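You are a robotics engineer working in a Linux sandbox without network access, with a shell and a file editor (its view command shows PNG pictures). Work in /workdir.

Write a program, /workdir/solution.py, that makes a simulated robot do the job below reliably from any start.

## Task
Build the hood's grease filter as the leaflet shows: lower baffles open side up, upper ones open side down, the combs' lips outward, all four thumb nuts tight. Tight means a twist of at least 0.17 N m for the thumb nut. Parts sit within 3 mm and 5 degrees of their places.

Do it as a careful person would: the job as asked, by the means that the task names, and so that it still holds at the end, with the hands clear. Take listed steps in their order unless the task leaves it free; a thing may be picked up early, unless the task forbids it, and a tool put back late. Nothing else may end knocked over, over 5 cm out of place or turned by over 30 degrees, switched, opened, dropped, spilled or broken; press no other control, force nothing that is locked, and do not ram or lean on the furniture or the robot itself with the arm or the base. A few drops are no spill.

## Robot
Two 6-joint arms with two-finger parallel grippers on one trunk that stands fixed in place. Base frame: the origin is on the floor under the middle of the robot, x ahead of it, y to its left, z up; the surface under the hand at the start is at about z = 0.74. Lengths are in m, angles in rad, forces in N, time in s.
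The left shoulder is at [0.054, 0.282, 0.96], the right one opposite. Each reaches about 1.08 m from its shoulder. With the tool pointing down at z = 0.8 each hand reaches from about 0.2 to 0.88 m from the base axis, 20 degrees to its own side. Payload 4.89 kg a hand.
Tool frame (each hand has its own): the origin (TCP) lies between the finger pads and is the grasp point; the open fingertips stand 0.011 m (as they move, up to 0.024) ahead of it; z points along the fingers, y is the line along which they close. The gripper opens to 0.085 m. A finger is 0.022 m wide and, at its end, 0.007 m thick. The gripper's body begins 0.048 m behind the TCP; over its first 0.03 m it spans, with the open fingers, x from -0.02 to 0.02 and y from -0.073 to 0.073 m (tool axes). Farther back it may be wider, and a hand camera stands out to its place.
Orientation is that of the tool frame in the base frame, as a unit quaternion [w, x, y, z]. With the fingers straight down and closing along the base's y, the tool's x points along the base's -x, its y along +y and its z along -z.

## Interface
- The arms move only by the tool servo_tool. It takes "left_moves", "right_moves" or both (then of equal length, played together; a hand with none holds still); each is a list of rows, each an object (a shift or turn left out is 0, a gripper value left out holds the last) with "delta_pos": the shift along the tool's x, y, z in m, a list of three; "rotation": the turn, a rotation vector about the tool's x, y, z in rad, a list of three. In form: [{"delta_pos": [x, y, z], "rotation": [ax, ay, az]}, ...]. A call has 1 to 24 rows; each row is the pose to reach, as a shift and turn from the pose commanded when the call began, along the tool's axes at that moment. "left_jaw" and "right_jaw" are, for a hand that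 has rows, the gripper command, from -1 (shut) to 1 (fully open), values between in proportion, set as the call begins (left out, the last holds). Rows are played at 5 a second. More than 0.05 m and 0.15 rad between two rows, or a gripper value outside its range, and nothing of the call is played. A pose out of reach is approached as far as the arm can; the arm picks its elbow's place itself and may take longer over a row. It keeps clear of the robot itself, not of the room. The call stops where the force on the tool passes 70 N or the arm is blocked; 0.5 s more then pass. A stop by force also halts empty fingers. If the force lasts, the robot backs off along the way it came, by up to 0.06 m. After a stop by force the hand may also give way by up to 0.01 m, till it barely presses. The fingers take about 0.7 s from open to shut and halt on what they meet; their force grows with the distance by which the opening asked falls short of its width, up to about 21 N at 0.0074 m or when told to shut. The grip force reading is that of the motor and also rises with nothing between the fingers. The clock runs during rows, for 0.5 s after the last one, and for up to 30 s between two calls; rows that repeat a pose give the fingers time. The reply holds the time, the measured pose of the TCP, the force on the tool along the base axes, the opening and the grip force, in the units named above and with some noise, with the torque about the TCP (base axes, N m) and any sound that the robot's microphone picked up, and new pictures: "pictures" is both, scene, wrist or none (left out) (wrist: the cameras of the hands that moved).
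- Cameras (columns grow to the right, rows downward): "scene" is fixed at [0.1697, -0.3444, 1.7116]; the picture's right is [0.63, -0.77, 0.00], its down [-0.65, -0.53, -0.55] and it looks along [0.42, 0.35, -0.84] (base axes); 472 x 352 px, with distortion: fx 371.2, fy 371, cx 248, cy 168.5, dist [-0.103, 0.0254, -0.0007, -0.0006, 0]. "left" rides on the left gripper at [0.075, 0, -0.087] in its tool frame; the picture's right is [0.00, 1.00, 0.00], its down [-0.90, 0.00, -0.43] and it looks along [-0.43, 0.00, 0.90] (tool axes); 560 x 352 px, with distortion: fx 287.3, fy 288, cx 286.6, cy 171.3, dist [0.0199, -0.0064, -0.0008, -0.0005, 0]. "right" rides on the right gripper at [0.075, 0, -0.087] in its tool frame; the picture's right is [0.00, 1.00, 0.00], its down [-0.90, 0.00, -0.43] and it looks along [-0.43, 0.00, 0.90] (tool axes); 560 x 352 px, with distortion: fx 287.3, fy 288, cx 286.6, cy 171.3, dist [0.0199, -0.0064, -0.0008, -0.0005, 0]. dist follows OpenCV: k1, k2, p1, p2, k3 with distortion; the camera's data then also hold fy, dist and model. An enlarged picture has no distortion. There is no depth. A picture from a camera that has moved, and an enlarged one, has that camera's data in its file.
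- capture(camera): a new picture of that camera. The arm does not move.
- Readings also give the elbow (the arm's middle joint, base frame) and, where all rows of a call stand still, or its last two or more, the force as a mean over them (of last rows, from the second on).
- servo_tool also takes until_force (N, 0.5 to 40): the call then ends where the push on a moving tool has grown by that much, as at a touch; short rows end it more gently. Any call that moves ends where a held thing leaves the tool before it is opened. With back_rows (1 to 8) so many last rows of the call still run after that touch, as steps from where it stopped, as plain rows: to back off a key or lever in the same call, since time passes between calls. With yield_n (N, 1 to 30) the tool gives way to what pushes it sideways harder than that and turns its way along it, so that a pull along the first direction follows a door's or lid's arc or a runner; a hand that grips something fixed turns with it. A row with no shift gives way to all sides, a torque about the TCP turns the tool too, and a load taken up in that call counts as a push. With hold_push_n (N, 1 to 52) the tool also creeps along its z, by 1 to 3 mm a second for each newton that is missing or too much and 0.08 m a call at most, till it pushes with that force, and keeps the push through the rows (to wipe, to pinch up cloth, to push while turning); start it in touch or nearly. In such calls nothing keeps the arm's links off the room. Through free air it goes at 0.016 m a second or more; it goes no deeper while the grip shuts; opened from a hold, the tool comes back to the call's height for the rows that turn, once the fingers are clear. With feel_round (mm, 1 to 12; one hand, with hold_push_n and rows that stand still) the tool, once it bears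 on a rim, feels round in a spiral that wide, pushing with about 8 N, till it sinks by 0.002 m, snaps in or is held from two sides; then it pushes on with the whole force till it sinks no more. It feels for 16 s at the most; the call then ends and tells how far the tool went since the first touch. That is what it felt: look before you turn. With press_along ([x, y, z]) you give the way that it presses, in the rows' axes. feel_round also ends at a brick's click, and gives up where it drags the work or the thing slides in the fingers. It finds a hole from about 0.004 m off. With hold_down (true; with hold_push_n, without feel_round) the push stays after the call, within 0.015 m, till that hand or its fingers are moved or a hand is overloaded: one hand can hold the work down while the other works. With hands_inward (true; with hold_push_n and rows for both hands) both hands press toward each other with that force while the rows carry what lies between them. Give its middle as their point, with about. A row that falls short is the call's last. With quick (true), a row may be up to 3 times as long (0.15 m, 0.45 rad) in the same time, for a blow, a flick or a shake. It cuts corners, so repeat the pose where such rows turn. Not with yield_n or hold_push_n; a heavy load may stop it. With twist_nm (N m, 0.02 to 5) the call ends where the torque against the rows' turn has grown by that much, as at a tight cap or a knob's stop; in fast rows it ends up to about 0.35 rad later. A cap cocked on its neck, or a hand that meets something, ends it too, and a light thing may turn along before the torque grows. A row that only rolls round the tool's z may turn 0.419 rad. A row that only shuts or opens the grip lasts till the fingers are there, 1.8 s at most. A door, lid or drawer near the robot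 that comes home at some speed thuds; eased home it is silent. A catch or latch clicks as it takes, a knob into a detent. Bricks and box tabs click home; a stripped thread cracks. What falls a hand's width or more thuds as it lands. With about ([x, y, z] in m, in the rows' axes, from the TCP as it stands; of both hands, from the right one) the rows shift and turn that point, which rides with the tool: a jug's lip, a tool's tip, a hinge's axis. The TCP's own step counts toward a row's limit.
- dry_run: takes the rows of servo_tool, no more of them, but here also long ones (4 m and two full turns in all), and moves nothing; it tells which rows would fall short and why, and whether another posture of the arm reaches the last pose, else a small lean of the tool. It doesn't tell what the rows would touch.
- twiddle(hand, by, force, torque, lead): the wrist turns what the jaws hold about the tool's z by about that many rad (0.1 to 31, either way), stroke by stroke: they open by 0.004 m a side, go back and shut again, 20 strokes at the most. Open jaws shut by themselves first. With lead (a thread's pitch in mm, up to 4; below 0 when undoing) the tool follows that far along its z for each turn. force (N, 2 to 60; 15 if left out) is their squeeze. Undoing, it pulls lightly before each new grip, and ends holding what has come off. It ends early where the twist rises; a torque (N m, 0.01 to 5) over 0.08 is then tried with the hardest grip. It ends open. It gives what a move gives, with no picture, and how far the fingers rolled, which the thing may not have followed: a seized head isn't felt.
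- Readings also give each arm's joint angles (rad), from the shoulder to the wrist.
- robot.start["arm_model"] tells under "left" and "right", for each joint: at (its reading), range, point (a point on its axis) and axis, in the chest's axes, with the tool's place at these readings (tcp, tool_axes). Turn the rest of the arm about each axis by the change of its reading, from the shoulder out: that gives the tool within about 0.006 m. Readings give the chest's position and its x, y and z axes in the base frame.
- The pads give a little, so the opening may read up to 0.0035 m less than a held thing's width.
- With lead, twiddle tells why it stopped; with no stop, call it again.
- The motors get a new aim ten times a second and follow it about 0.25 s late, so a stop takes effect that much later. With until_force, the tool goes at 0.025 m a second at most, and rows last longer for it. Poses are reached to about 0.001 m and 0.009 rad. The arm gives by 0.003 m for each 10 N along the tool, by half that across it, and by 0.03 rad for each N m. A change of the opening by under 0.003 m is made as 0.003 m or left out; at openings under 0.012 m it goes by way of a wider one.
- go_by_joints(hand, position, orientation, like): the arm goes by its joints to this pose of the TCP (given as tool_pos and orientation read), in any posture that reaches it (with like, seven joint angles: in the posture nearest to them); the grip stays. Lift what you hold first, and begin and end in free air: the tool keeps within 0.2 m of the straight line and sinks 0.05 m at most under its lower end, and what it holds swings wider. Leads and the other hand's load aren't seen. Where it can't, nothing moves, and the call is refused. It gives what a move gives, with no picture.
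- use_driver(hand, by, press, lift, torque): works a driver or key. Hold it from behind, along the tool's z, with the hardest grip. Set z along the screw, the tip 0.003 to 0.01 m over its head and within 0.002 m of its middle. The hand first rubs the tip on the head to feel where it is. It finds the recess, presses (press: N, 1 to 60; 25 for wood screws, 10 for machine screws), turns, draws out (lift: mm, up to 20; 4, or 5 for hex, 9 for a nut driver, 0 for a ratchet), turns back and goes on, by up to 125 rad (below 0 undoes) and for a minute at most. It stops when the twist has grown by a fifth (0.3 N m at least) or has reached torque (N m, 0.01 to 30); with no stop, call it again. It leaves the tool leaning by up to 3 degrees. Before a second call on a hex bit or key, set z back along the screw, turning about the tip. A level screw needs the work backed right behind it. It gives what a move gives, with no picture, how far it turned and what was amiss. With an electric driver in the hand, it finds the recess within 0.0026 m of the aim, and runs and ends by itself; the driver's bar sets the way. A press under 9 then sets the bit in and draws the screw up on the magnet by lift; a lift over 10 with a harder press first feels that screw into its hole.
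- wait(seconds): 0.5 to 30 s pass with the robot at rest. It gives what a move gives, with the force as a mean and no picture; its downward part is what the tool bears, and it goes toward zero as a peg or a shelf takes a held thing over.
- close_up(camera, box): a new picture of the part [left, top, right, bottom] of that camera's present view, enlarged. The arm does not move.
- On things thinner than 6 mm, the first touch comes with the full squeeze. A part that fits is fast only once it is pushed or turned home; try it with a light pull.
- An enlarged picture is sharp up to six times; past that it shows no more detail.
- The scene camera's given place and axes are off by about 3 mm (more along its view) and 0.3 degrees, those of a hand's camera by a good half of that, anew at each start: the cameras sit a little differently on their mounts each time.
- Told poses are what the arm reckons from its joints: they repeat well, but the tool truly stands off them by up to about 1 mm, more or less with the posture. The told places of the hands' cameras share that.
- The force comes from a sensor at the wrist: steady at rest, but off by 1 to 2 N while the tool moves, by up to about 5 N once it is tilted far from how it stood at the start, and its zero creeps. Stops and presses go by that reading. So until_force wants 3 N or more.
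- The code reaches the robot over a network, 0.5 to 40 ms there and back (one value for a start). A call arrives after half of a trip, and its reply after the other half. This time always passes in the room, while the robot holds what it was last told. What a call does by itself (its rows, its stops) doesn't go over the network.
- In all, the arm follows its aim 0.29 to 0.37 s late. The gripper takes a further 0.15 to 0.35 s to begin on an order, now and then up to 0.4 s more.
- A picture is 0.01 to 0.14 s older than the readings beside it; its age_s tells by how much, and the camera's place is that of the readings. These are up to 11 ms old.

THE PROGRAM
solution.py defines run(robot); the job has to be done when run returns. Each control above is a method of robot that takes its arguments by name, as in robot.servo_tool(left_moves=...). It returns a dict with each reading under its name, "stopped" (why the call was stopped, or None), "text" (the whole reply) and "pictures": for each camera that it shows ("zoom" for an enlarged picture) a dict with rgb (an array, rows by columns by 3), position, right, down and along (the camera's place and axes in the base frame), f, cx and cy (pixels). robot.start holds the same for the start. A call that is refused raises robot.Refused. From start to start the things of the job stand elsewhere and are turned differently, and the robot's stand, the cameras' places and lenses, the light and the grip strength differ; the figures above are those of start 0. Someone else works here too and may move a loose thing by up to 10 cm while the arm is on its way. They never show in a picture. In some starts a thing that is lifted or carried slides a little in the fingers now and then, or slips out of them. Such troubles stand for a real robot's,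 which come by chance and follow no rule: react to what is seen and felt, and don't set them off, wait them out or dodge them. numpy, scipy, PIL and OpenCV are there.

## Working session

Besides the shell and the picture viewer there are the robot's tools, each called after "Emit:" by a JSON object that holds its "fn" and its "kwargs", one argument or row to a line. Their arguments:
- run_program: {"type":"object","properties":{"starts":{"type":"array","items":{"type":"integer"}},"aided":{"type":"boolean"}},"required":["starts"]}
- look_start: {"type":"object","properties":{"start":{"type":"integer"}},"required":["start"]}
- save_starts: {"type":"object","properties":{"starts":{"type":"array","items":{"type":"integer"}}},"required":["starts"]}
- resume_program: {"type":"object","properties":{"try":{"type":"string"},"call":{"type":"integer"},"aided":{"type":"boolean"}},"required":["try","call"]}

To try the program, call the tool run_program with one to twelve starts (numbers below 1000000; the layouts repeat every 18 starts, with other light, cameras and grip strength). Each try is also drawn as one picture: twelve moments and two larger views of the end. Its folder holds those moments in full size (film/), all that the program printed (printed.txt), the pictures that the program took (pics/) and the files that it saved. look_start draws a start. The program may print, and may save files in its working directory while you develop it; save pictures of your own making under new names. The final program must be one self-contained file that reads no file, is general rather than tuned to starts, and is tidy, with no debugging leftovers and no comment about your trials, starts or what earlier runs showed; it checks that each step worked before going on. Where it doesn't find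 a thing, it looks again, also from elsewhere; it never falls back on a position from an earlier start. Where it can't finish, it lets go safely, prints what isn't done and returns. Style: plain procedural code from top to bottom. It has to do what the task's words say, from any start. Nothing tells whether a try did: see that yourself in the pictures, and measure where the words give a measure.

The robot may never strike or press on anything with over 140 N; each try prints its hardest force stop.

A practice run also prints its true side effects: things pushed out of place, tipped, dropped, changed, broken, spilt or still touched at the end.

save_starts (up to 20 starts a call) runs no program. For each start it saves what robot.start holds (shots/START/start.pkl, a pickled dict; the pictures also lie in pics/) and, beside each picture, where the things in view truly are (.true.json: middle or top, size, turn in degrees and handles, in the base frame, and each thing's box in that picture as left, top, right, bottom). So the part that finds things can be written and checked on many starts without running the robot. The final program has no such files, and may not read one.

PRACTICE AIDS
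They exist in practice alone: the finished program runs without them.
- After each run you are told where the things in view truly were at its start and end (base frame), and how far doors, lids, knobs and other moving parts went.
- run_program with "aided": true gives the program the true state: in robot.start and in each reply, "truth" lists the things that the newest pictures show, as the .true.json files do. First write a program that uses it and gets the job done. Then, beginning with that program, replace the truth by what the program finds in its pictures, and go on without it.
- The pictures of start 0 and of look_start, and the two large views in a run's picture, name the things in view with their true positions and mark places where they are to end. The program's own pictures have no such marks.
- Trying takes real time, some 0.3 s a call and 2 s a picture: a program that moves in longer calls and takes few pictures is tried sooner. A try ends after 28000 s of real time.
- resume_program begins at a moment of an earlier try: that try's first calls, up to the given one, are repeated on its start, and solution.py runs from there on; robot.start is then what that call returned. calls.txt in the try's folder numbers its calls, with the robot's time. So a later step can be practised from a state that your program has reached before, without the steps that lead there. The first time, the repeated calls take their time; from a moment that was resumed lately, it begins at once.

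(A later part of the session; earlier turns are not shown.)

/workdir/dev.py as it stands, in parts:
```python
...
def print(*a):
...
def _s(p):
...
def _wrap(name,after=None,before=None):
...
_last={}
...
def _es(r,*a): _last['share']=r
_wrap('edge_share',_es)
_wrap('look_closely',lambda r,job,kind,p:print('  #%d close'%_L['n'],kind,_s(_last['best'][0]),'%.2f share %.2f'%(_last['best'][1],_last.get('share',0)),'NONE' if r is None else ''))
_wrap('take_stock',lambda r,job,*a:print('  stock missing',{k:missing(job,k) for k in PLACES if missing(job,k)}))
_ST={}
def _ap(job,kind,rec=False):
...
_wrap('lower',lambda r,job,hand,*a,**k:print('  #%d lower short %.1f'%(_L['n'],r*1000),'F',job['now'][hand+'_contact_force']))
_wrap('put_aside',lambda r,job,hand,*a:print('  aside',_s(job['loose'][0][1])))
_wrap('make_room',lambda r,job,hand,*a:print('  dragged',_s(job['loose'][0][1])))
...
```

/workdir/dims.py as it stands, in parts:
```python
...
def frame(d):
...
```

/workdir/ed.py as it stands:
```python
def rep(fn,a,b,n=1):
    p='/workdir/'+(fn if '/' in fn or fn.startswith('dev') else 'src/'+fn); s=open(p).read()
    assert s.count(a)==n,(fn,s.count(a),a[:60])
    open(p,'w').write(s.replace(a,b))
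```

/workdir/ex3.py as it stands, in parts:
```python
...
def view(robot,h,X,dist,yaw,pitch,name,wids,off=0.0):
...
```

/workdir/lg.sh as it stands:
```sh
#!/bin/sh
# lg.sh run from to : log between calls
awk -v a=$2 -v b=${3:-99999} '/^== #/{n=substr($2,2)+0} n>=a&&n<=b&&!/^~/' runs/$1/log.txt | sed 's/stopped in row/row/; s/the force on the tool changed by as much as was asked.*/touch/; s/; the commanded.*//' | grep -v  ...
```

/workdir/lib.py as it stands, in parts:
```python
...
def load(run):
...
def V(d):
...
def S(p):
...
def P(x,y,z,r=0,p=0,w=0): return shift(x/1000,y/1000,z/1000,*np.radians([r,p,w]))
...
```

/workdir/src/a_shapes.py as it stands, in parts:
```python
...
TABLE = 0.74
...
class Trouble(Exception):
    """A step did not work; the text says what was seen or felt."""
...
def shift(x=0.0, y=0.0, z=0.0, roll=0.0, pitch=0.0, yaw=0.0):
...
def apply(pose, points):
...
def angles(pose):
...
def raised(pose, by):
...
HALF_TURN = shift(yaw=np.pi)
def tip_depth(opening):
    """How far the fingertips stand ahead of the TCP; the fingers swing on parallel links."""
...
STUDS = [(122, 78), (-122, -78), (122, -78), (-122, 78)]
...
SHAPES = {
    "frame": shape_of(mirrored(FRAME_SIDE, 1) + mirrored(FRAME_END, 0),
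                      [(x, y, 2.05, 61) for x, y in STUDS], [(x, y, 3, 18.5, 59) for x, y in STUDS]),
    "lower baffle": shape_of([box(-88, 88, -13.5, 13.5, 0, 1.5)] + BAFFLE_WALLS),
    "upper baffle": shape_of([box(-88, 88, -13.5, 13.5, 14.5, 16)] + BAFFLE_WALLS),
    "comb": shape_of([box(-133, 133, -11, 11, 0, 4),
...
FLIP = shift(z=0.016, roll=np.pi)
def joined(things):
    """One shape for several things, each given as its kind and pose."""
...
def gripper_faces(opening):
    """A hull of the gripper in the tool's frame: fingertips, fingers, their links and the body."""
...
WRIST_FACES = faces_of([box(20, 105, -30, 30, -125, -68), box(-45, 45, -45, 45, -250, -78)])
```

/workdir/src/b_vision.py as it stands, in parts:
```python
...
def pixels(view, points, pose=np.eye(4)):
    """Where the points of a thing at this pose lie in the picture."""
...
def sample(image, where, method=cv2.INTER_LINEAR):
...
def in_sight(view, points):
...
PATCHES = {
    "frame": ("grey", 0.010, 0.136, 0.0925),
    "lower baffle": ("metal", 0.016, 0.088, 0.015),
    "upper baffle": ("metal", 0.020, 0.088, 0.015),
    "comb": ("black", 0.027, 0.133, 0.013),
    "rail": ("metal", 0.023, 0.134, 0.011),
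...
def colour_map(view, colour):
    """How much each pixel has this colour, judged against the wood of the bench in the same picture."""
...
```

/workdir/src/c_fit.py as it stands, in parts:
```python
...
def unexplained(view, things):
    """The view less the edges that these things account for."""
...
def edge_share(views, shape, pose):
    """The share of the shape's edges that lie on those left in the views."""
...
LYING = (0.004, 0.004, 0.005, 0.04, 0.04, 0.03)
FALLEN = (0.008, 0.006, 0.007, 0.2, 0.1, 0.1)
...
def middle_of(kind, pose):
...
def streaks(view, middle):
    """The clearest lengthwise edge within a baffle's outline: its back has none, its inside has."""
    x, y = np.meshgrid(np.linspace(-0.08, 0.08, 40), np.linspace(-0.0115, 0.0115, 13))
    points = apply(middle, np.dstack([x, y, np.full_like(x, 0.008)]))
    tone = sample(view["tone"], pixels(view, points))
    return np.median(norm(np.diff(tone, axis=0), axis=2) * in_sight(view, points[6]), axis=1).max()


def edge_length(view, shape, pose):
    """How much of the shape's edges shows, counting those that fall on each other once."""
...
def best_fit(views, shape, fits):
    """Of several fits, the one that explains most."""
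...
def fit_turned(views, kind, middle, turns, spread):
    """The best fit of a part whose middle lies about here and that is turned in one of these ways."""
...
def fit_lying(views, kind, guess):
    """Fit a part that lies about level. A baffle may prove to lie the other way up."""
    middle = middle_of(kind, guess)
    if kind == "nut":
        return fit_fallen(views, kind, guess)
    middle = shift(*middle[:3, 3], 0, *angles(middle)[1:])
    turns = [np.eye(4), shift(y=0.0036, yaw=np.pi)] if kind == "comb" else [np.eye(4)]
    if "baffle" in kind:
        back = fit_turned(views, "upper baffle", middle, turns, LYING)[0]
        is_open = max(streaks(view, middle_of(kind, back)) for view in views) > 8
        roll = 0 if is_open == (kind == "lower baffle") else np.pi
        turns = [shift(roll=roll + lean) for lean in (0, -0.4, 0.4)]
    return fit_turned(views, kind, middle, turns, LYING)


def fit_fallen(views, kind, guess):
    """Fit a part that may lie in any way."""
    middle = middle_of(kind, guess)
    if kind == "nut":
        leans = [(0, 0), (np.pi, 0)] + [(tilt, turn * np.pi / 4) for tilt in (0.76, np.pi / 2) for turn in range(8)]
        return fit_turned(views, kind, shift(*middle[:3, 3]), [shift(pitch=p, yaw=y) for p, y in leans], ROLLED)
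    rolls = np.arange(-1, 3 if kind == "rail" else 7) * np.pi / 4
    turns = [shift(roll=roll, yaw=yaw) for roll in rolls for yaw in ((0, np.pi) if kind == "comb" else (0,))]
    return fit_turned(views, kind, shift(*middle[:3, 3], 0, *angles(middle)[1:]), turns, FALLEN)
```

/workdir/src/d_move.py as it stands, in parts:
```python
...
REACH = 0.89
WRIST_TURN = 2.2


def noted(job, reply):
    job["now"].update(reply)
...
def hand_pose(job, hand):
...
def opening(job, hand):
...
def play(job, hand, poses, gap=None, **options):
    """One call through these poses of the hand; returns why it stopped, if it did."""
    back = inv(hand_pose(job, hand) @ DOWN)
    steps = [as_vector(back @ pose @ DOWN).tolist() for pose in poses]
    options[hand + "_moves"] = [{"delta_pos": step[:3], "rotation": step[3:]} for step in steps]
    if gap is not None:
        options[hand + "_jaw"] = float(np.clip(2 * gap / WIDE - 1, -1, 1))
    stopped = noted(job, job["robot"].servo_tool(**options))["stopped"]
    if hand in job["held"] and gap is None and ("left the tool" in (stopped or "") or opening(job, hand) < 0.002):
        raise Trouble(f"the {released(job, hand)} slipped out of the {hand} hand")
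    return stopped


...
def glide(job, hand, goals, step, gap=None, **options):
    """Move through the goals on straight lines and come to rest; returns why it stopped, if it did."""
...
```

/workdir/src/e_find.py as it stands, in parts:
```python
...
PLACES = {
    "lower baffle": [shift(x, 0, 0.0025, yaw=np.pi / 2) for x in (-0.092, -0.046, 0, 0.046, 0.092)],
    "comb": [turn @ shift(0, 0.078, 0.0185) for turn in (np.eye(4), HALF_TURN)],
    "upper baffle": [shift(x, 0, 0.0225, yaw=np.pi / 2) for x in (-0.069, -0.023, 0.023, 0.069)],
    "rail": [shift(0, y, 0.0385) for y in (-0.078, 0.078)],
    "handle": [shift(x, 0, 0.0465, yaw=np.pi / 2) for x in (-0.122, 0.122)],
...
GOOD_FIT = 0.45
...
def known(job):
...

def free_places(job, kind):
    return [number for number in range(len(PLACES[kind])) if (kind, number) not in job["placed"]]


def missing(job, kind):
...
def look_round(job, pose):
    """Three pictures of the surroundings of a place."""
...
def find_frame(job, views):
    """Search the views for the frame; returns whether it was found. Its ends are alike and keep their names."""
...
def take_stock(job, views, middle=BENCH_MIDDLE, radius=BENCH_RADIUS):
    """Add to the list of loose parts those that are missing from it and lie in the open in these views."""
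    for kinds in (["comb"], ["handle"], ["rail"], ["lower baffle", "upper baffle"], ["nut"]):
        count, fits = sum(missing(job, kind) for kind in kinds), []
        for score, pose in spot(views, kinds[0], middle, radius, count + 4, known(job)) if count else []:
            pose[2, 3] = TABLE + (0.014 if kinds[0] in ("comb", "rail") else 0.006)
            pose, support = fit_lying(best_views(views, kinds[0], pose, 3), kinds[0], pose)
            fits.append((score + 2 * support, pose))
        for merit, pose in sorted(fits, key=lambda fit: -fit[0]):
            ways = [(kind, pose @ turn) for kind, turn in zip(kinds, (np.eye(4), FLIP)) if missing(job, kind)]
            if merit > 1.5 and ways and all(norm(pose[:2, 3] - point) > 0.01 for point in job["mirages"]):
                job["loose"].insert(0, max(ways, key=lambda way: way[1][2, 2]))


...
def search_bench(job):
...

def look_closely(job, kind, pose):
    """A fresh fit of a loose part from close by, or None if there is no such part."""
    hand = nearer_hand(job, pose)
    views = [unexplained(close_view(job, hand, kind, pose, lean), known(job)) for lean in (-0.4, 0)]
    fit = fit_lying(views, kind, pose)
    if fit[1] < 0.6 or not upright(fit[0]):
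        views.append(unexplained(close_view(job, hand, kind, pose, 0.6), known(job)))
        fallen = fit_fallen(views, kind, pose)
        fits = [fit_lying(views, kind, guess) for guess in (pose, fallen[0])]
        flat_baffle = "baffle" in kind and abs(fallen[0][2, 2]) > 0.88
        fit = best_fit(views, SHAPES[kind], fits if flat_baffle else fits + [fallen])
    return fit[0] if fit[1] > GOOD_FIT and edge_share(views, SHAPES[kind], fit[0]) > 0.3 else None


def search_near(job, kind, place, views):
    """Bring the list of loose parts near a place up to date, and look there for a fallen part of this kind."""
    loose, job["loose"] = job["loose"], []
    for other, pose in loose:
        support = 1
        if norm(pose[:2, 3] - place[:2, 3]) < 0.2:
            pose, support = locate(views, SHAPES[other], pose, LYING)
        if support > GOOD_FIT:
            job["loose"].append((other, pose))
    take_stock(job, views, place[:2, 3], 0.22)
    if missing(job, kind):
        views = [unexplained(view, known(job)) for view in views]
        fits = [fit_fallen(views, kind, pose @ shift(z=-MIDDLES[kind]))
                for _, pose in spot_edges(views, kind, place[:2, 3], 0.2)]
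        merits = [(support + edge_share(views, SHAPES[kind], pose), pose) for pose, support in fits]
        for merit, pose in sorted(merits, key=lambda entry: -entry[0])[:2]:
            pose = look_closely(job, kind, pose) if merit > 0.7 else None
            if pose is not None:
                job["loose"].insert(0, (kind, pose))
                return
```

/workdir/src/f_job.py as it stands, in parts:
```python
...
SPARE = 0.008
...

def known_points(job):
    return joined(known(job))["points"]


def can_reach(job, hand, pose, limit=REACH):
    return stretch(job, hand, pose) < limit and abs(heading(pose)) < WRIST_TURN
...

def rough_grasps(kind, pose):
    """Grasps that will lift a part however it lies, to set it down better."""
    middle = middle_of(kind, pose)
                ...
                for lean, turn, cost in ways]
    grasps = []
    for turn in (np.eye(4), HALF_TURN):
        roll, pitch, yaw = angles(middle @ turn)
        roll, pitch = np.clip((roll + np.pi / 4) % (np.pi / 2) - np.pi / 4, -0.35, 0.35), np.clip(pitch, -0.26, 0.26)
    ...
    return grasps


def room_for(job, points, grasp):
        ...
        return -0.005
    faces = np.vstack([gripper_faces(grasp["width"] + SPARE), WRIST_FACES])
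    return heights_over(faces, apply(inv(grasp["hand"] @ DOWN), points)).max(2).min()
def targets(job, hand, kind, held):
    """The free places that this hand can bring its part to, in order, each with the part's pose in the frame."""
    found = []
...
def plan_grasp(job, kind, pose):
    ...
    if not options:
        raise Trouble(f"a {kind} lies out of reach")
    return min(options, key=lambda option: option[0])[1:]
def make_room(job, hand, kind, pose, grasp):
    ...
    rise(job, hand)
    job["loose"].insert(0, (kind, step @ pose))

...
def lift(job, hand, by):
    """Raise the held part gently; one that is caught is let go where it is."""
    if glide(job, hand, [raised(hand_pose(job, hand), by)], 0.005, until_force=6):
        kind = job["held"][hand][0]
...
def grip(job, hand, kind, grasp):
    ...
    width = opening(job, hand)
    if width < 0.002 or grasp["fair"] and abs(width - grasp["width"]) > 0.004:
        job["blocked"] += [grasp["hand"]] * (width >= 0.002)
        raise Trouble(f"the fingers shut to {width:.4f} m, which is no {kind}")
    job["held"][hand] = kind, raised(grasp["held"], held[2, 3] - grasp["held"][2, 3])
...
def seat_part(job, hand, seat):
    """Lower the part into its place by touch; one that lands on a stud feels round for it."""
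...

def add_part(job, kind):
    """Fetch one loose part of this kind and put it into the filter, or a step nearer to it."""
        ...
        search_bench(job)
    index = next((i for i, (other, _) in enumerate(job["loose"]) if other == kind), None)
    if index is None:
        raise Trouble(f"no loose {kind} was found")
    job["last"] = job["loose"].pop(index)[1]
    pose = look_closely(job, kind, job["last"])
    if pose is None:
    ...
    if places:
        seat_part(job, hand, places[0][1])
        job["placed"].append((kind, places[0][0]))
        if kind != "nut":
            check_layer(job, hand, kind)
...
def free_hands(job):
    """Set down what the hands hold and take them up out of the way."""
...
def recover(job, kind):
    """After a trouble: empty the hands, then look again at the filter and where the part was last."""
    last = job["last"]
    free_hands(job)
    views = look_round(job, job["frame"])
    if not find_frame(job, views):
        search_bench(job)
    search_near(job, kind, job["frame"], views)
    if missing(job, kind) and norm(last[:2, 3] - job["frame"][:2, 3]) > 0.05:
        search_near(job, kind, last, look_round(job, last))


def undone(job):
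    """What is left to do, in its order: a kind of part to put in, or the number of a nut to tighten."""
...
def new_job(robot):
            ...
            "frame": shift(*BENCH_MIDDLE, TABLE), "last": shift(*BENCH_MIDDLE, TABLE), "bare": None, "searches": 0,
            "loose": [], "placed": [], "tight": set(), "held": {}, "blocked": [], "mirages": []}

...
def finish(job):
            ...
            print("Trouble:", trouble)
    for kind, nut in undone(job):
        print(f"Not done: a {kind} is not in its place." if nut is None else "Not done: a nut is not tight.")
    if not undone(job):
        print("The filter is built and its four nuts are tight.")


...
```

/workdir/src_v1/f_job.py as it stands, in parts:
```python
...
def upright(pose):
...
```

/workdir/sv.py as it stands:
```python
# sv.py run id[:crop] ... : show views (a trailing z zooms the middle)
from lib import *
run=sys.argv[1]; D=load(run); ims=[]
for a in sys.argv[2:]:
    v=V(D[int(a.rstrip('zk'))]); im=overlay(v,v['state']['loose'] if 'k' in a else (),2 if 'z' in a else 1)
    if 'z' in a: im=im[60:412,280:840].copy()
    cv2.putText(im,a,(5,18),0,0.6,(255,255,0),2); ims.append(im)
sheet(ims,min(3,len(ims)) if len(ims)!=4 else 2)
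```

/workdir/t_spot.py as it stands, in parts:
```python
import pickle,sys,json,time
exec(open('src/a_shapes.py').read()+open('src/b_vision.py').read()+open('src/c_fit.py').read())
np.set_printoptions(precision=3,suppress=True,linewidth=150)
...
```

```bash
cd /workdir; ./lg.sh 020_start0 120 260 | head -60; python3 sv.py 020_start0 144z 146z 148z 186z 188z 190z
```

```text
== #128 t284 RECOVER lower baffle 1
  #134 frame [660.1 129.3 739.5 0.0 0.0 90.0] 0.71 2
  stock missing {'lower baffle': 1}
  #142 close lower baffle [650.0 330.2 754.0 48.0 -0.2 2.4] 0.50 share 0.48 
== #142 t313  lower baffle 1
  #148 close lower baffle [654.2 331.6 759.7 147.2 -0.5 2.6] 0.52 share 0.46 
  plan left ROUGH [628.7 337.4 778.4 -20.1 -0.5 2.6] w 29.3 room 0.6
Trouble: the fingers met something above the lower baffle
== #150 t331 RECOVER lower baffle 1
  #158 frame [660.3 129.3 739.3 0.0 0.0 90.0] 0.72 2
  #158 frame [660.3 129.3 739.4 0.0 0.0 90.0] 0.72 2
  stock missing {'lower baffle': 1}
  #164 close lower baffle [654.6 331.2 759.1 145.9 0.5 3.0] 0.51 share 0.51 
== #164 t361  lower baffle 1
  #170 close lower baffle [654.5 331.4 760.8 142.0 0.2 2.9] 0.51 share 0.50 
  plan left ROUGH [679.2 340.0 780.9 -20.1 0.2 2.9] w 28.5 room -0.4
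Trouble: the fingers met something above the lower baffle
== #172 t378 RECOVER lower baffle 1
  #180 frame [660.2 129.6 739.5 0.0 0.0 90.0] 0.73 2
  #180 frame [660.2 129.6 739.6 0.0 0.0 90.0] 0.73 2
  stock missing {'lower baffle': 1}
  #186 close lower baffle [654.8 328.1 758.7 -29.8 -0.3 2.4] 0.59 share 0.64 
== #186 t408  lower baffle 1
  #192 close lower baffle [654.9 327.0 757.7 -33.3 0.9 1.8] 0.53 share 0.59 
  plan left ROUGH [630.0 337.7 784.2 -20.1 0.9 1.8] w 32.9 room 0.7
  #195 gripped left w 32.8 F [-0.5, -0.2, 0.3]
  #198 lower short 14.2 F [-0.5, -0.8, 2.2]
  aside [421.0 11.0 743.4 -13.2 0.0 90.0]
== #200 t446  lower baffle 1
  #206 close lower baffle [423.5 11.1 750.3 -34.6 0.4 91.0] 0.60 share 0.81 
  plan left ROUGH [412.2 -13.9 776.8 20.1 -0.4 -89.0] w 33.1 room 85.1
  #209 gripped left w 32.8 F [-0.8, 0.1, 0.9]
  #213 lower short 13.8 F [-0.2, -0.7, 1.3]
  aside [421.0 11.0 743.8 -14.5 0.0 -90.0]
== #215 t487  lower baffle 1
  #221 close lower baffle [418.1 9.4 752.0 -40.9 0.1 -88.8] 0.67 share 0.84 
  plan left ROUGH [430.5 34.6 778.9 -20.1 0.1 -88.8] w 33.7 room 57.7
  #224 gripped left w 32.4 F [-0.8, -1.4, 7.6]
Trouble: the lower baffle is caught and does not come up
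== #227 t516 RECOVER lower baffle 1
  #233 frame [660.2 129.3 739.5 0.0 0.0 90.0] 0.72 2
  stock missing {'lower baffle': 1}
  #241 close lower baffle [848.8 125.5 825.7 130.6 0.2 89.9] 0.46 share 0.45 
== #241 t542  lower baffle 1
  #247 close lower baffle [856.9 115.5 801.7 62.3 2.5 89.2] 0.58 share 0.62 
  plan left ROUGH [852.8 91.8 830.6 -20.1 2.5 89.2] w 16.1 room 31.5
Trouble: the fingers shut to 0.0000 m, which is no lower baffle
== #250 t561 RECOVER lower baffle 1
  #258 frame [660.3 129.4 739.4 0.0 0.0 90.0] 0.73 2
  stock missing {'lower baffle': 1}
  #264 close lower baffle [859.7 157.3 775.4 139.0 2.5 89.1] 0.43 share 0.43 NONE
  #270 close lower baffle [862.8 162.1 813.8 -117.1 -0.1 90.1] 0.50 share 0.57 
```

View /workdir/pics/m.png

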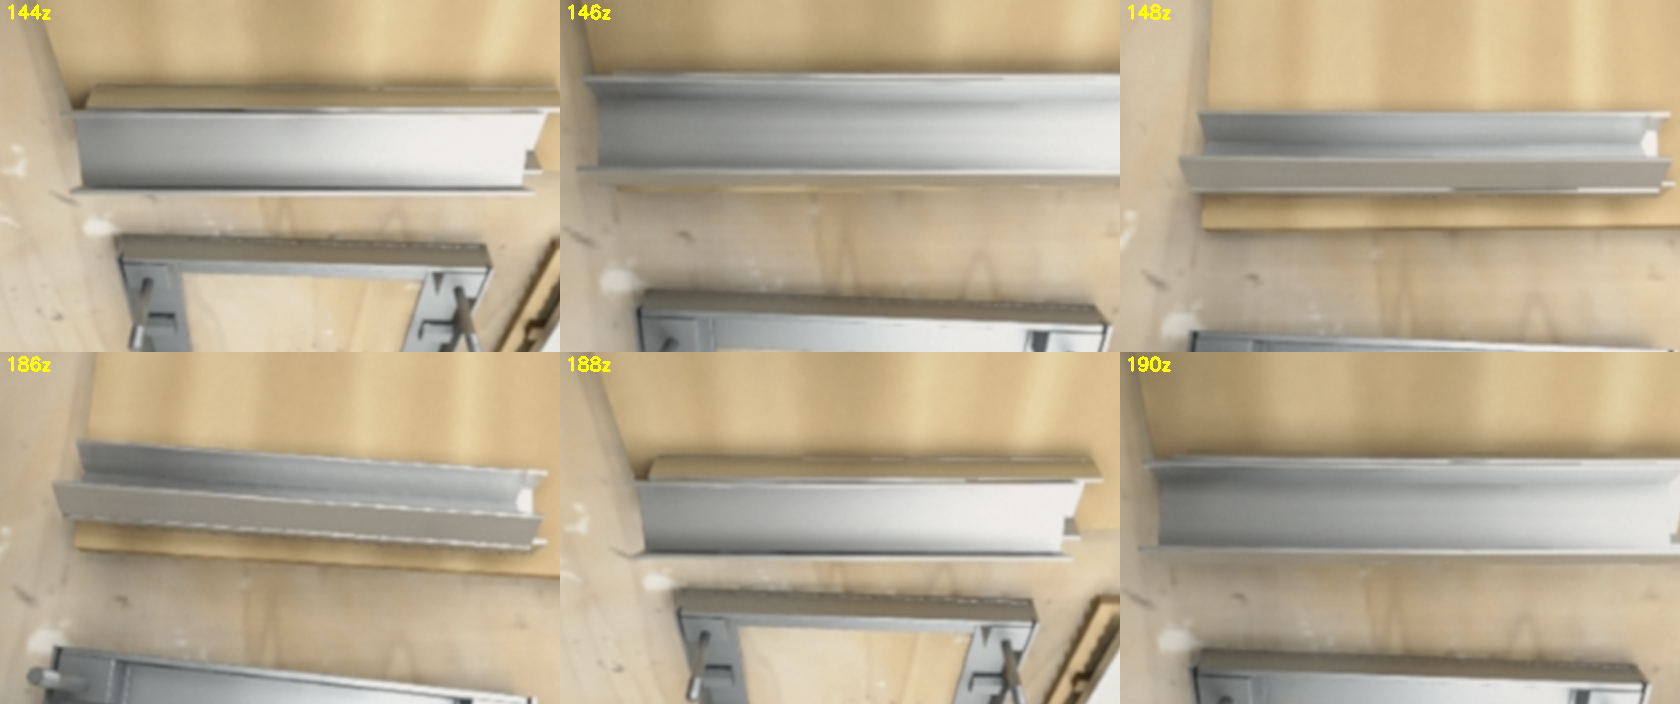

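```bash
cd /workdir; cp -r src src_v2; python3 - <<'E'
from ed import rep
# --- tilted baffles: open or closed by streaks
rep('c_fit.py','''    tone = sample(view["tone"], pixels(view, points))
    return np.median(norm(np.diff(tone, axis=0), axis=2) * in_sight(view, points[6]), axis=1).max()
''','''    tone = sample(view["tone"], pixels(view, points))
    eye = apply(inv(middle), view["camera"][:3, 3])
    facing = eye[2] > abs(eye[1])
    return facing * np.median(norm(np.diff(tone, axis=0), axis=2) * in_sight(view, points[6]), axis=1).max()
''')
rep('c_fit.py','''    middle = shift(*middle[:3, 3], 0, *angles(middle)[1:])
    turns = [np.eye(4), shift(y=0.0036, yaw=np.pi)] if kind == "comb" else [np.eye(4)]
    if "baffle" in kind:
        back = fit_turned(views, "upper baffle", middle, turns, LYING)[0]
        is_open = max(streaks(view, middle_of(kind, back)) for view in views) > 8
        roll = 0 if is_open == (kind == "lower baffle") else np.pi
        turns = [shift(roll=roll + lean) for lean in (0, -0.4, 0.4)]
    return fit_turned(views, kind, middle, turns, LYING)
''','''    roll, pitch, yaw = angles(middle)
    lean = np.arctan(np.tan(roll)) if "baffle" in kind and abs(np.cos(roll)) > 0.6 else 0
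    middle = shift(*middle[:3, 3], lean, pitch, yaw)
    turns = [np.eye(4), shift(y=0.0036, yaw=np.pi)] if kind == "comb" else [np.eye(4)]
    if "baffle" in kind:
        back = fit_turned(views, "upper baffle", middle, turns, LYING)[0]
        is_open = max(streaks(view, middle_of(kind, back)) for view in views) > 8
        roll = 0 if is_open == (kind == "lower baffle") else np.pi
        turns = [shift(roll=roll + more) for more in (0, -0.4, 0.4)]
    return fit_turned(views, kind, middle, turns, LYING)
''')
rep('e_find.py','''def look_closely(job, kind, pose):''','''def credit(job, views, kind, pose, support):
    """How well a fit stands up: a real part has edges of its own, has its colour and rests on something."""
    colour, _, length, _ = PATCHES[kind]
    spine = apply(middle_of(kind, pose), np.outer(np.linspace(-length, length, 21), (0.9, 0, 0)))
    coloured = np.mean([sample(colour_map(view, colour), pixels(view, spine[None])) for view in views]) > 0.5
    points = apply(pose, SHAPES[kind]["points"])
    low, gap = points[:, 2].min() - TABLE, cKDTree(known_points(job)).query(points)[0].min()
    rests = low > -0.004 and (low < 0.018 or gap < 0.012)
    return support + edge_share(views, SHAPES[kind], pose) - 0.3 * (not coloured) - 0.3 * (not rests)


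def look_closely(job, kind, pose):''')
rep('e_find.py','''abs(fallen[0][2, 2]) > 0.88''','''abs(fallen[0][2, 2]) > 0.7''')
rep('e_find.py','''    return fit[0] if fit[1] > GOOD_FIT and edge_share(views, SHAPES[kind], fit[0]) > 0.3 else None''',
'''    return fit[0] if fit[1] > GOOD_FIT and credit(job, views, kind, *fit) > 0.92 else None''')
rep('e_find.py','''        merits = [(support + edge_share(views, SHAPES[kind], pose), pose) for pose, support in fits]
        for merit, pose in sorted(merits, key=lambda entry: -entry[0])[:2]:
            pose = look_closely(job, kind, pose) if merit > 0.7 else None
            if pose is not None:
                job["loose"].insert(0, (kind, pose))
                return''','''        merits = [(credit(job, views, kind, *fit), fit[0]) for fit in fits]
        for merit, pose in sorted(merits, key=lambda entry: -entry[0])[:2]:
            pose = look_closely(job, kind, pose) if merit > 0.55 else None
            if pose is not None:
                job["loose"].append((kind, pose))
                return''')
rep('e_find.py','''job["loose"].insert(0, max(ways, key=lambda way: way[1][2, 2]))''','''job["loose"].append(max(ways, key=lambda way: way[1][2, 2]))''')
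rep('e_find.py','''def free_places(job, kind):''','''def known_points(job):
    return joined(known(job))["points"]


def free_places(job, kind):''')
rep('f_job.py','''def known_points(job):
    return joined(known(job))["points"]


''','')
E
cat > t_nest.py <<'E'
exec(open('lib.py').read())
D=load('020_start0')
for ids,g in (((138,140,142),P(650,330,754,48,0,2.4)),((144,146,148),P(650,330,754,48,0,2.4)),((160,162,164),P(654.2,331.6,759.7,147,0,2.6)),((166,168,170),P(654.2,331.6,759.7,147,0,2.6)),((182,184,186),P(654.2,331.6,759.7,147,0,2.6)),((188,190,192),P(654.8,328,758.7,-30,0,2.4))):
    vs=[V(D[i]) for i in ids]; job=vs[-1]['state']; kind='lower baffle'
    views=[unexplained(v,known(job)) for v in vs]
    fallen=fit_fallen(views,kind,g)
    fits=[fit_lying(views,kind,x) for x in (g,fallen[0])]
    print(ids,'fallen',S(fallen[0]),'%.2f'%fallen[1],[(S(f[0]),round(f[1],2),round(credit(job,views,kind,*f),2)) for f in fits])
    for f in fits[1:]:
        m=middle_of(kind,f[0]); m=m if m[2,2]>0 else m@shift(roll=np.pi)
        print('   streaks',[round(float(streaks(v,m)),1) for v in views])
E
python3 t_nest.py
```

```text
(138, 140, 142) fallen [647.7 318.7 743.0 -40.2 -0.2 2.4] 0.47 [('[652.2 330.4 754.1 48.1 -0.2 2.4]', 0.5, np.float64(0.99)), ('[647.6 318.7 742.9 -39.9 -0.2 2.3]', 0.47, np.float64(0.66))]
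   streaks [17.3, 36.1, 0.0]
(144, 146, 148) fallen [652.7 330.1 754.4 47.0 -0.2 2.4] 0.49 [('[652.1 330.1 754.4 47.0 -0.2 2.5]', 0.49, np.float64(0.95)), ('[651.0 330.1 754.4 46.9 -0.3 2.5]', 0.49, np.float64(0.95))]
   streaks [0.0, 0.0, 29.9]
(160, 162, 164) fallen [654.2 331.1 759.6 143.9 -0.4 2.9] 0.56 [('[655.8 322.3 746.3 -33.4 -0.1 2.8]', 0.42, np.float64(0.85)), ('[653.3 319.7 745.1 -38.5 0.0 2.7]', 0.47, np.float64(0.62))]
   streaks [18.8, 40.7, 0.0]
(166, 168, 170) fallen [654.3 331.0 760.9 145.7 -0.3 2.8] 0.54 [('[655.7 322.2 748.3 -33.5 -0.4 2.8]', 0.41, np.float64(0.82)), ('[655.7 322.2 748.2 -33.7 -0.4 2.8]', 0.41, np.float64(0.82))]
   streaks [28.0, 51.8, 0.0]
(182, 184, 186) fallen [655.1 328.0 758.5 -30.3 0.3 2.5] 0.57 [('[655.2 328.0 758.9 -30.5 0.5 2.4]', 0.58, np.float64(1.21)), ('[655.2 328.0 758.8 -30.4 0.4 2.4]', 0.57, np.float64(1.21))]
   streaks [21.4, 14.4, 0.0]
(188, 190, 192) fallen [654.9 327.1 757.8 -33.0 0.9 1.8] 0.53 [('[654.9 327.9 758.9 -31.4 -0.1 2.3]', 0.54, np.float64(1.11)), ('[654.9 327.8 758.7 -31.7 0.2 2.2]', 0.56, np.float64(1.14))]
   streaks [44.2, 13.0, 0.0]
```

```bash
cd /workdir; cat > t_nest.py <<'E'
exec(open('lib.py').read())
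D=load('020_start0')
for ids,g in (((138,140,142),P(650,330,754,48,0,2.4)),((144,146,148),P(650,330,754,48,0,2.4)),((160,162,164),P(654.2,331.6,759.7,147,0,2.6)),((166,168,170),P(654.2,331.6,759.7,147,0,2.6))):
    vs=[V(D[i]) for i in ids]; job=vs[-1]['state']; kind='lower baffle'
    views=[unexplained(v,known(job)) for v in vs]
    t=time.time()
    print(ids)
    for dy,dz in ((0,0),(0,0.012),(0,-0.012),(0.01,0.004),(-0.01,0.004)):
        f=fit_fallen(views,kind,shift(0,dy,dz)@g)
        print('   ',dy,dz,S(f[0]),'%.2f'%f[1],'len %.0f'%sum(edge_length(v,SHAPES[kind],f[0]) for v in views),'credit %.2f'%credit(job,views,kind,*f))
    print(time.time()-t)
E
python3 t_nest.py
```

```text
(138, 140, 142)
    0 0 [647.7 318.7 743.0 -40.2 -0.2 2.4] 0.47 len 210 credit 0.66
    0 0.012 [653.7 332.4 758.5 -35.8 -0.7 2.8] 0.54 len 213 credit 1.06
    0 -0.012 [647.6 318.7 742.9 -40.0 -0.2 2.3] 0.47 len 210 credit 0.66
    0.01 0.004 [653.9 332.3 759.7 -39.1 -0.2 2.4] 0.53 len 194 credit 1.07
    -0.01 0.004 [653.9 331.8 759.3 145.8 0.1 2.4] 0.51 len 137 credit 1.01
3.2538931369781494
(144, 146, 148)
    0 0 [652.7 330.1 754.4 47.0 -0.2 2.4] 0.49 len 175 credit 0.95
    0 0.012 [654.2 332.1 759.8 -38.8 -0.6 3.0] 0.51 len 202 credit 0.98
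    0 -0.012 [651.0 330.0 754.3 47.1 -0.2 2.5] 0.49 len 174 credit 0.95
    0.01 0.004 [654.3 332.2 760.4 -40.3 -0.1 2.7] 0.53 len 199 credit 1.04
    -0.01 0.004 [654.4 332.4 760.7 -39.3 0.6 2.4] 0.52 len 202 credit 1.08
3.3063337802886963
(160, 162, 164)
    0 0 [654.2 331.1 759.6 143.9 -0.4 2.9] 0.56 len 126 credit 1.09
    0 0.012 [654.5 331.1 759.5 146.1 -0.2 2.7] 0.56 len 137 credit 1.07
    0 -0.012 [654.5 331.2 759.1 146.0 0.5 3.0] 0.51 len 137 credit 1.02
    0.01 0.004 [654.4 331.1 759.6 145.0 -0.3 2.8] 0.59 len 137 credit 1.09
    -0.01 0.004 [654.2 331.1 759.6 143.9 -0.4 2.9] 0.57 len 126 credit 1.09
3.160860538482666
(166, 168, 170)
    0 0 [654.3 331.0 760.9 145.7 -0.3 2.8] 0.54 len 126 credit 0.96
    0 0.012 [654.3 331.0 760.9 145.8 -0.3 2.8] 0.54 len 126 credit 0.96
    0 -0.012 [650.8 336.3 734.6 78.4 0.9 3.1] 0.55 len 111 credit 0.66
    0.01 0.004 [654.4 329.5 758.2 137.1 -0.0 2.8] 0.51 len 126 credit 1.02
    -0.01 0.004 [654.6 331.1 760.5 147.1 0.3 2.9] 0.55 len 126 credit 1.01
3.151691436767578
```

```bash
cd /workdir; python3 - <<'E'
from ed import rep
rep('e_find.py','''        fallen = fit_fallen(views, kind, pose)
        fits = [fit_lying(views, kind, guess) for guess in (pose, fallen[0])]
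        flat_baffle = "baffle" in kind and abs(fallen[0][2, 2]) > 0.7
        fit = best_fit(views, SHAPES[kind], fits if flat_baffle else fits + [fallen])
''','''        fit = fit_anyhow(views, kind, pose)
''')
rep('c_fit.py','''shift(*middle[:3, 3], 0, *angles(middle)[1:]), turns, FALLEN)
''','''shift(*middle[:3, 3], 0, *angles(middle)[1:]), turns, FALLEN)


def fit_anyhow(views, kind, guess):
    """The most thorough fit. A baffle's web looks alike from both sides, so its walls are tried both ways."""
    fallen = best_fit(views, SHAPES[kind], [fit_fallen(views, kind, raised(guess, by)) for by in (0, 0.012)])
    if "baffle" in kind and abs(fallen[0][2, 2]) > 0.7:
        fits = [fit_lying(views, kind, fallen[0] @ shift(z=z)) for z in (0, -0.0145, 0.0145)]
    else:
        fits = [fallen, fit_lying(views, kind, fallen[0])]
    return best_fit(views, SHAPES[kind], fits + [fit_lying(views, kind, guess)])
''')
E
cat > t_nest.py <<'E'
exec(open('lib.py').read())
D=load('020_start0')
for ids,g in (((138,140,142),P(650,330,754,48,0,2.4)),((144,146,148),P(650,330,754,48,0,2.4)),((160,162,164),P(654.2,331.6,759.7,147,0,2.6)),((166,168,170),P(654.2,331.6,759.7,147,0,2.6)),((188,190,192),P(654.8,328,758.7,-30,0,2.4))):
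    vs=[V(D[i]) for i in ids]; job=vs[-1]['state']; kind='lower baffle'
    views=[unexplained(v,known(job)) for v in vs]
    t=time.time()
    f=fit_anyhow(views,kind,g)
    print(ids,S(f[0]),'%.2f'%f[1],'len %.0f'%sum(edge_length(v,SHAPES[kind],f[0]) for v in views),'credit %.2f'%credit(job,views,kind,*f),'%.1f'%(time.time()-t))
E
python3 t_nest.py
```

```text
(138, 140, 142) [653.8 332.3 758.2 -35.1 -0.5 2.7] 0.55 len 214 credit 1.06 2.5
(144, 146, 148) [654.0 332.4 759.7 -39.4 -0.7 2.6] 0.54 len 200 credit 1.05 2.5
(160, 162, 164) [654.5 331.6 759.2 -29.3 0.1 2.6] 0.56 len 224 credit 1.00 2.6
(166, 168, 170) [654.8 330.2 760.0 -33.6 0.1 2.4] 0.50 len 224 credit 0.92 2.8
(188, 190, 192) [654.9 327.9 758.9 -31.4 -0.1 2.3] 0.54 len 223 credit 1.11 2.8
```

```bash
cd /workdir; python3 - <<'E'
from ed import rep
rep('e_find.py','credit(job, views, kind, *fit) > 0.92','credit(job, views, kind, *fit) > 0.9')
rep('d_move.py','''WRIST_TURN = 2.2
''','''WRIST_TURN = 2.2
# Fingers that shut further than this hold nothing.
EMPTY = 0.0007
''')
rep('d_move.py','opening(job, hand) < 0.002','opening(job, hand) < EMPTY')
rep('f_job.py','''    if width < 0.002 or grasp["fair"] and abs(width - grasp["width"]) > 0.004:
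        job["blocked"] += [grasp["hand"]] * (width >= 0.002)
''','''    if width < EMPTY or grasp["fair"] and abs(width - grasp["width"]) > 0.004:
        job["blocked"] += [grasp["hand"]] * (width >= EMPTY)
''')
rep('f_job.py','''def rough_grasps(kind, pose):''','''def wall_grasps(kind, pose):
    """Grasps that pinch one wall of a baffle that lies open side up, as it must be taken out of another."""
    trough = pose @ FLIP if kind == "upper baffle" else pose
    hands = [trough @ turn @ shift(0, wall, 0.009 + tip_depth(0)) for turn in (np.eye(4), HALF_TURN)
             for wall in (-0.01425, 0.01425)]
    return [{"hand": hand, "held": inv(hand) @ pose, "width": 0.004, "fair": False, "cost": 3 * upright(trough)}
            for hand in hands if "baffle" in kind and trough[2, 2] > 0.72]


def rough_grasps(kind, pose):''')
rep('f_job.py','''    grasps = []
    for turn in (np.eye(4), HALF_TURN):
        roll, pitch, yaw = angles(middle @ turn)''','''    grasps = wall_grasps(kind, pose)
    for turn in (np.eye(4), HALF_TURN):
        roll, pitch, yaw = angles(middle @ turn)''')
rep('f_job.py','''    faces = np.vstack([gripper_faces(grasp["width"] + SPARE), WRIST_FACES])''',
'''    faces = np.vstack([gripper_faces(grasp["width"]), gripper_faces(grasp["width"] + SPARE), WRIST_FACES])''')
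rep('f_job.py','''    if glide(job, hand, [raised(hand_pose(job, hand), by)], 0.005, until_force=6):''',
'''    bearing = max(0, job["now"][hand + "_contact_force"][2])
    if glide(job, hand, [raised(hand_pose(job, hand), by)], 0.005, until_force=min(6 + bearing, 40)):''')
rep('f_job.py','''    index = next((i for i, (other, _) in enumerate(job["loose"]) if other == kind), None)
    if index is None:
        raise Trouble(f"no loose {kind} was found")
    job["last"] = job["loose"].pop(index)[1]
''','''    job["last"] = next_part(job, kind)
''')
rep('f_job.py','''def add_part(job, kind):''','''def next_part(job, kind):
    """Take a part off the list of loose ones: what lies on top comes first, then what is nearest to the frame."""
    ranks = [(norm(pose[:2, 3] - job["frame"][:2, 3]) - 10 * middle_of(kind, pose)[2, 3], index)
             for index, (other, pose) in enumerate(job["loose"]) if other == kind]
    if not ranks:
        raise Trouble(f"no loose {kind} was found")
    return job["loose"].pop(min(ranks)[1])[1]


def add_part(job, kind):''')
rep('f_job.py','''        seat_part(job, hand, places[0][1])
        job["placed"].append((kind, places[0][0]))
''','''        number, seat = max(places, key=lambda place: norm((job["frame"] @ place[1] - pose)[:2, 3]))
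        seat_part(job, hand, seat)
        job["placed"].append((kind, number))
''')
rep('f_job.py','''can bring its part to, in order, each''','''can bring its part to, each''')
rep('f_job.py','job["loose"].insert(0, (kind, step @ pose))','job["loose"].append((kind, step @ pose))')
rep('f_job.py','job["loose"].insert(0, (kind, pose))','job["loose"].append((kind, pose))')
rep('f_job.py','''    """After a trouble: empty the hands, then look again at the filter and where the part was last."""
    last = job["last"]
    free_hands(job)
    views = look_round(job, job["frame"])
    if not find_frame(job, views):
        search_bench(job)
    search_near(job, kind, job["frame"], views)
    if missing(job, kind) and norm(last[:2, 3] - job["frame"][:2, 3]) > 0.05:
        search_near(job, kind, last, look_round(job, last))
''','''    """After a trouble: empty the hands, then look again at the filter and wherever such a part was lost."""
    trail = [job["last"]] + [place for place in job["trails"][kind] if norm((place - job["last"])[:2, 3]) > 0.05]
    job["trails"][kind] = trail
    free_hands(job)
    views = look_round(job, job["frame"])
    if not find_frame(job, views):
        search_bench(job)
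    away = [place for place in trail if norm((place - job["frame"])[:2, 3]) > 0.05]
    for place in sorted(away + [job["frame"]], key=lambda place: norm((place - trail[0])[:2, 3])):
        search_near(job, kind, place, views if place is job["frame"] else look_round(job, place))
        if not missing(job, kind):
            break
''')
rep('f_job.py','''"blocked": [], "mirages": []}''','''"blocked": [], "mirages": [],
            "trails": {kind: [] for kind in PLACES}}''')
rep('f_job.py','''    for kind, nut in undone(job):
        print(f"Not done: a {kind} is not in its place." if nut is None else "Not done: a nut is not tight.")
    if not undone(job):
        print("The filter is built and its four nuts are tight.")
''','''    if undone(job):
        left = [f"{len(free_places(job, kind))} x {kind}" for kind in PLACES if free_places(job, kind)]
        print(f"Not done. Not in place: {', '.join(left) or 'none'}. Nuts not tight: {len(STUDS) - len(job['tight'])}.")
    else:
        print("The filter is built and its four nuts are tight.")
''')
rep('f_job.py','f"a {kind} lies out of reach"','f"the {kind} lies out of reach"')
rep('dev.py',"job['loose'][0][1]","job['loose'][-1][1]",2)
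rep('dev.py','''_wrap('edge_share',_es)''','''_wrap('edge_share',_es)
def _cr(r,job,v,kind,p,s):
    _last['credit']=r; print('~   credit',_s(p),'%.2f %.2f'%(s,r))
_wrap('credit',_cr)''')
rep('dev.py','''\'%.2f share %.2f'%(_last['best'][1],_last.get('share',0))''','''\'%.2f share %.2f credit %.2f'%(_last['best'][1],_last.get('share',0),_last.get('credit',0))''')
E
./mk.sh dev.py; grep -n "def seat_part" -B3 -A3 src/f_job.py | head -20
```

```text
1506 solution.py
243-    raise Trouble(f"the {kind} would not stay lined up")
244-
245-
246:def seat_part(job, hand, seat):
247-    """Lower the part into its place by touch; one that lands on a stud feels round for it."""
248-    kind = job["held"][hand][0]
249-    entry = 0.02 if "baffle" in kind else STUD_TIP + 0.005 - seat[2, 3]
```

Emit:
{"fn": "run_program", "kwargs": {
  "starts": [0,6,9,13]
}}

```text
start 0: the program ran to its end; ended at 1657 s after 544 calls; force stops 0; side effects: none; picture: runs/021_start0/film.png
truly, at the start (base frame, m): grease filter frame middle [0.66, 0.13, 0.771], turned -90.0 degrees; baffle middle [0.616, 0.637, 0.753], turned -131.0 degrees; baffle middle [0.654, 0.517, 0.756], turned -87.0 degrees; baffle middle [0.657, 0.457, 0.756], turned -87.0 degrees; baffle middle [0.66, 0.397, 0.756], turned -87.0 degrees; baffle middle [0.663, 0.338, 0.756], turned -87.0 degrees; baffle middle [0.665, -0.117, 0.756], turned 90.0 degrees; baffle middle [0.665, -0.179, 0.756], turned 90.0 degrees; baffle middle [0.665, -0.241, 0.756], turned 90.0 degrees; baffle middle [0.665, -0.303, 0.756], turned 90.0 degrees; spacer comb middle [0.79, 0.464, 0.766], turned 93.0 degrees; clamp rail middle [0.807, 0.131, 0.76], turned -90.0 degrees; filter handle middle [0.665, -0.362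, 0.767], turned 0.0 degrees; spacer comb middle [0.851, 0.467, 0.766], turned -87.0 degrees; clamp rail middle [0.863, 0.131, 0.76], turned -90.0 degrees; filter handle middle [0.665, -0.416, 0.767], turned 0.0 degrees
truly, at the end (base frame, m): grease filter frame middle [0.66, 0.129, 0.771], turned -90.0 degrees; baffle middle [0.659, 0.221, 0.751], turned -90.0 degrees; baffle middle [0.659, 0.175, 0.751], turned -90.0 degrees; baffle middle [0.66, 0.129, 0.751], turned -90.0 degrees; baffle middle [0.659, 0.083, 0.751], turned -90.0 degrees; baffle middle [0.66, 0.037, 0.751], turned -90.0 degrees; baffle middle [0.66, 0.199, 0.771], turned 90.0 degrees; baffle middle [0.66, 0.153, 0.771], turned 90.0 degrees; baffle middle [0.662, 0.107, 0.771], turned 90.0 degrees; baffle middle [0.66, 0.06, 0.771], turned 90.0 degrees; spacer comb middle [0.581, 0.13, 0.769], turned 90.0 degrees; clamp rail middle [0.582, 0.129, 0.784], turned -90.0 degrees; filter handle middle [0.661, 0.008, 0.806], turned 0.0 degrees; spacer comb middle [0.741, 0.13, 0.769], turned -90.0 degrees; clamp rail middle [0.738, 0.129, 0.783], turned -90.0 degrees; filter handle middle [0.66, 0.251, 0.806], turned 0.0 degrees
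END calls 544 placed 19 tight 4 t 1657 real 1796

start 6: the program ran to its end; ended at 1599 s after 555 calls; force stops 0; side effects: none; picture: runs/021_start6/film.png
truly, at the start (base frame, m): grease filter frame middle [0.531, 0.143, 0.771], turned -89.0 degrees; baffle middle [0.473, 0.657, 0.748], turned -72.0 degrees; baffle middle [0.565, 0.506, 0.756], turned -90.0 degrees; baffle middle [0.565, 0.446, 0.756], turned -90.0 degrees; baffle middle [0.565, 0.386, 0.756], turned -90.0 degrees; baffle middle [0.565, 0.326, 0.756], turned -90.0 degrees; baffle middle [0.565, -0.117, 0.756], turned 90.0 degrees; baffle middle [0.565, -0.179, 0.756], turned 90.0 degrees; baffle middle [0.565, -0.241, 0.756], turned 90.0 degrees; baffle middle [0.565, -0.303, 0.756], turned 90.0 degrees; spacer comb middle [0.698, 0.446, 0.766], turned 90.0 degrees; clamp rail middle [0.707, 0.131, 0.76], turned -90.0 degrees; filter handle middle [0.508, -0.372, 0.767], turned 176.0 degrees; spacer comb middle [0.76, 0.446, 0.766], turned -90.0 degrees; clamp rail middle [0.763, 0.131, 0.76], turned -90.0 degrees; filter handle middle [0.565, -0.416, 0.767], turned 0.0 degrees
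truly, at the end (base frame, m): grease filter frame middle [0.53, 0.142, 0.771], turned -89.0 degrees; baffle middle [0.528, 0.234, 0.751], turned -89.0 degrees; baffle middle [0.529, 0.187, 0.751], turned -89.0 degrees; baffle middle [0.53, 0.141, 0.751], turned -89.0 degrees; baffle middle [0.531, 0.095, 0.751], turned -89.0 degrees; baffle middle [0.531, 0.049, 0.751], turned -89.0 degrees; baffle middle [0.53, 0.212, 0.771], turned 91.0 degrees; baffle middle [0.53, 0.166, 0.771], turned 91.0 degrees; baffle middle [0.531, 0.12, 0.771], turned 91.0 degrees; baffle middle [0.532, 0.073, 0.771], turned 91.0 degrees; spacer comb middle [0.451, 0.141, 0.769], turned 91.0 degrees; clamp rail middle [0.453, 0.14, 0.784], turned 91.0 degrees; filter handle middle [0.528, 0.265, 0.807], turned -179.0 degrees; spacer comb middle [0.61, 0.144, 0.769], turned -89.0 degrees; clamp rail middle [0.608, 0.144, 0.784], turned -89.0 degrees; filter handle middle [0.533, 0.02, 0.807], turned 1.0 degrees
Trouble: the fingers shut to 0.0000 m, which is no upper baffle
END calls 555 placed 19 tight 4 t 1599 real 1654

start 9: the program ran to its end; ended at 2085 s after 742 calls; force stops 0; side effects: none; picture: runs/021_start9/film.png
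truly, at the start (base frame, m): grease filter frame middle [0.584, 0.143, 0.771], turned -90.0 degrees; baffle middle [0.655, 0.662, 0.748], turned -58.0 degrees; baffle middle [0.665, 0.506, 0.756], turned -90.0 degrees; baffle middle [0.665, 0.446, 0.756], turned -90.0 degrees; baffle middle [0.665, 0.386, 0.756], turned -90.0 degrees; baffle middle [0.665, 0.326, 0.756], turned -90.0 degrees; baffle middle [0.656, -0.112, 0.756], turned 90.0 degrees; baffle middle [0.656, -0.174, 0.756], turned 90.0 degrees; baffle middle [0.656, -0.236, 0.756], turned 90.0 degrees; baffle middle [0.656, -0.298, 0.756], turned 90.0 degrees; spacer comb middle [0.798, 0.446, 0.766], turned 90.0 degrees; clamp rail middle [0.807, 0.131, 0.76], turned -90.0 degrees; filter handle middle [0.656, -0.357, 0.767], turned 0.0 degrees; spacer comb middle [0.86, 0.446, 0.766], turned -90.0 degrees; clamp rail middle [0.863, 0.131, 0.76], turned -90.0 degrees; filter handle middle [0.608, -0.42, 0.767], turned -1.0 degrees
truly, at the end (base frame, m): grease filter frame middle [0.583, 0.144, 0.771], turned -90.0 degrees; baffle middle [0.583, 0.236, 0.751], turned -90.0 degrees; baffle middle [0.583, 0.189, 0.751], turned -90.0 degrees; baffle middle [0.583, 0.143, 0.751], turned -90.0 degrees; baffle middle [0.582, 0.097, 0.751], turned -90.0 degrees; baffle middle [0.582, 0.051, 0.751], turned -90.0 degrees; baffle middle [0.584, 0.214, 0.771], turned 90.0 degrees; baffle middle [0.583, 0.168, 0.771], turned 90.0 degrees; baffle middle [0.584, 0.122, 0.771], turned 90.0 degrees; baffle middle [0.583, 0.075, 0.771], turned 90.0 degrees; spacer comb middle [0.503, 0.145, 0.769], turned 90.0 degrees; clamp rail middle [0.505, 0.144, 0.784], turned -90.0 degrees; filter handle middle [0.585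, 0.266, 0.806], turned 0.0 degrees; spacer comb middle [0.663, 0.144, 0.769], turned -90.0 degrees; clamp rail middle [0.661, 0.143, 0.783], turned -90.0 degrees; filter handle middle [0.583, 0.023, 0.806], turned 0.0 degrees
Trouble: the comb slipped out of the left hand
Trouble: the comb slipped out of the left hand
Trouble: the comb slipped out of the left hand
Trouble: the upper baffle slipped out of the right hand
Trouble: the upper baffle slipped out of the right hand
END calls 742 placed 19 tight 4 t 2085 real 1965

start 13: the program ran to its end; ended at 1547 s after 532 calls; force stops 0; side effects: none; picture: runs/021_start13/film.png
truly, at the start (base frame, m): grease filter frame middle [0.63, 0.135, 0.771], turned -87.0 degrees; baffle middle [0.67, 0.66, 0.748], turned -61.0 degrees; baffle middle [0.56, 0.501, 0.756], turned -84.0 degrees; baffle middle [0.665, 0.446, 0.756], turned -90.0 degrees; baffle middle [0.665, 0.386, 0.756], turned -90.0 degrees; baffle middle [0.665, 0.326, 0.756], turned -90.0 degrees; baffle middle [0.659, -0.115, 0.756], turned 91.0 degrees; baffle middle [0.66, -0.177, 0.756], turned 91.0 degrees; baffle middle [0.661, -0.239, 0.756], turned 91.0 degrees; baffle middle [0.662, -0.301, 0.756], turned 91.0 degrees; spacer comb middle [0.807, 0.435, 0.766], turned 93.0 degrees; clamp rail middle [0.807, 0.131, 0.76], turned -90.0 degrees; filter handle middle [0.663, -0.36, 0.767], turned 1.0 degrees; spacer comb middle [0.86, 0.446, 0.766], turned -90.0 degrees; clamp rail middle [0.863, 0.131, 0.76], turned -90.0 degrees; filter handle middle [0.627, -0.411, 0.767], turned 173.0 degrees
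truly, at the end (base frame, m): grease filter frame middle [0.63, 0.134, 0.771], turned -87.0 degrees; baffle middle [0.624, 0.226, 0.751], turned -87.0 degrees; baffle middle [0.627, 0.179, 0.751], turned -87.0 degrees; baffle middle [0.629, 0.133, 0.751], turned -87.0 degrees; baffle middle [0.632, 0.087, 0.751], turned -87.0 degrees; baffle middle [0.634, 0.041, 0.751], turned -87.0 degrees; baffle middle [0.625, 0.204, 0.771], turned 93.0 degrees; baffle middle [0.628, 0.158, 0.771], turned 93.0 degrees; baffle middle [0.63, 0.112, 0.771], turned 93.0 degrees; baffle middle [0.633, 0.065, 0.771], turned 93.0 degrees; spacer comb middle [0.55, 0.13, 0.769], turned 93.0 degrees; clamp rail middle [0.552, 0.129, 0.784], turned -87.0 degrees; filter handle middle [0.622, 0.255, 0.807], turned 3.0 degrees; spacer comb middle [0.709, 0.139, 0.769], turned -87.0 degrees; clamp rail middle [0.707, 0.139, 0.784], turned -87.0 degrees; filter handle middle [0.636, 0.012, 0.807], turned -177.0 degrees
END calls 532 placed 19 tight 4 t 1547 real 1590
```

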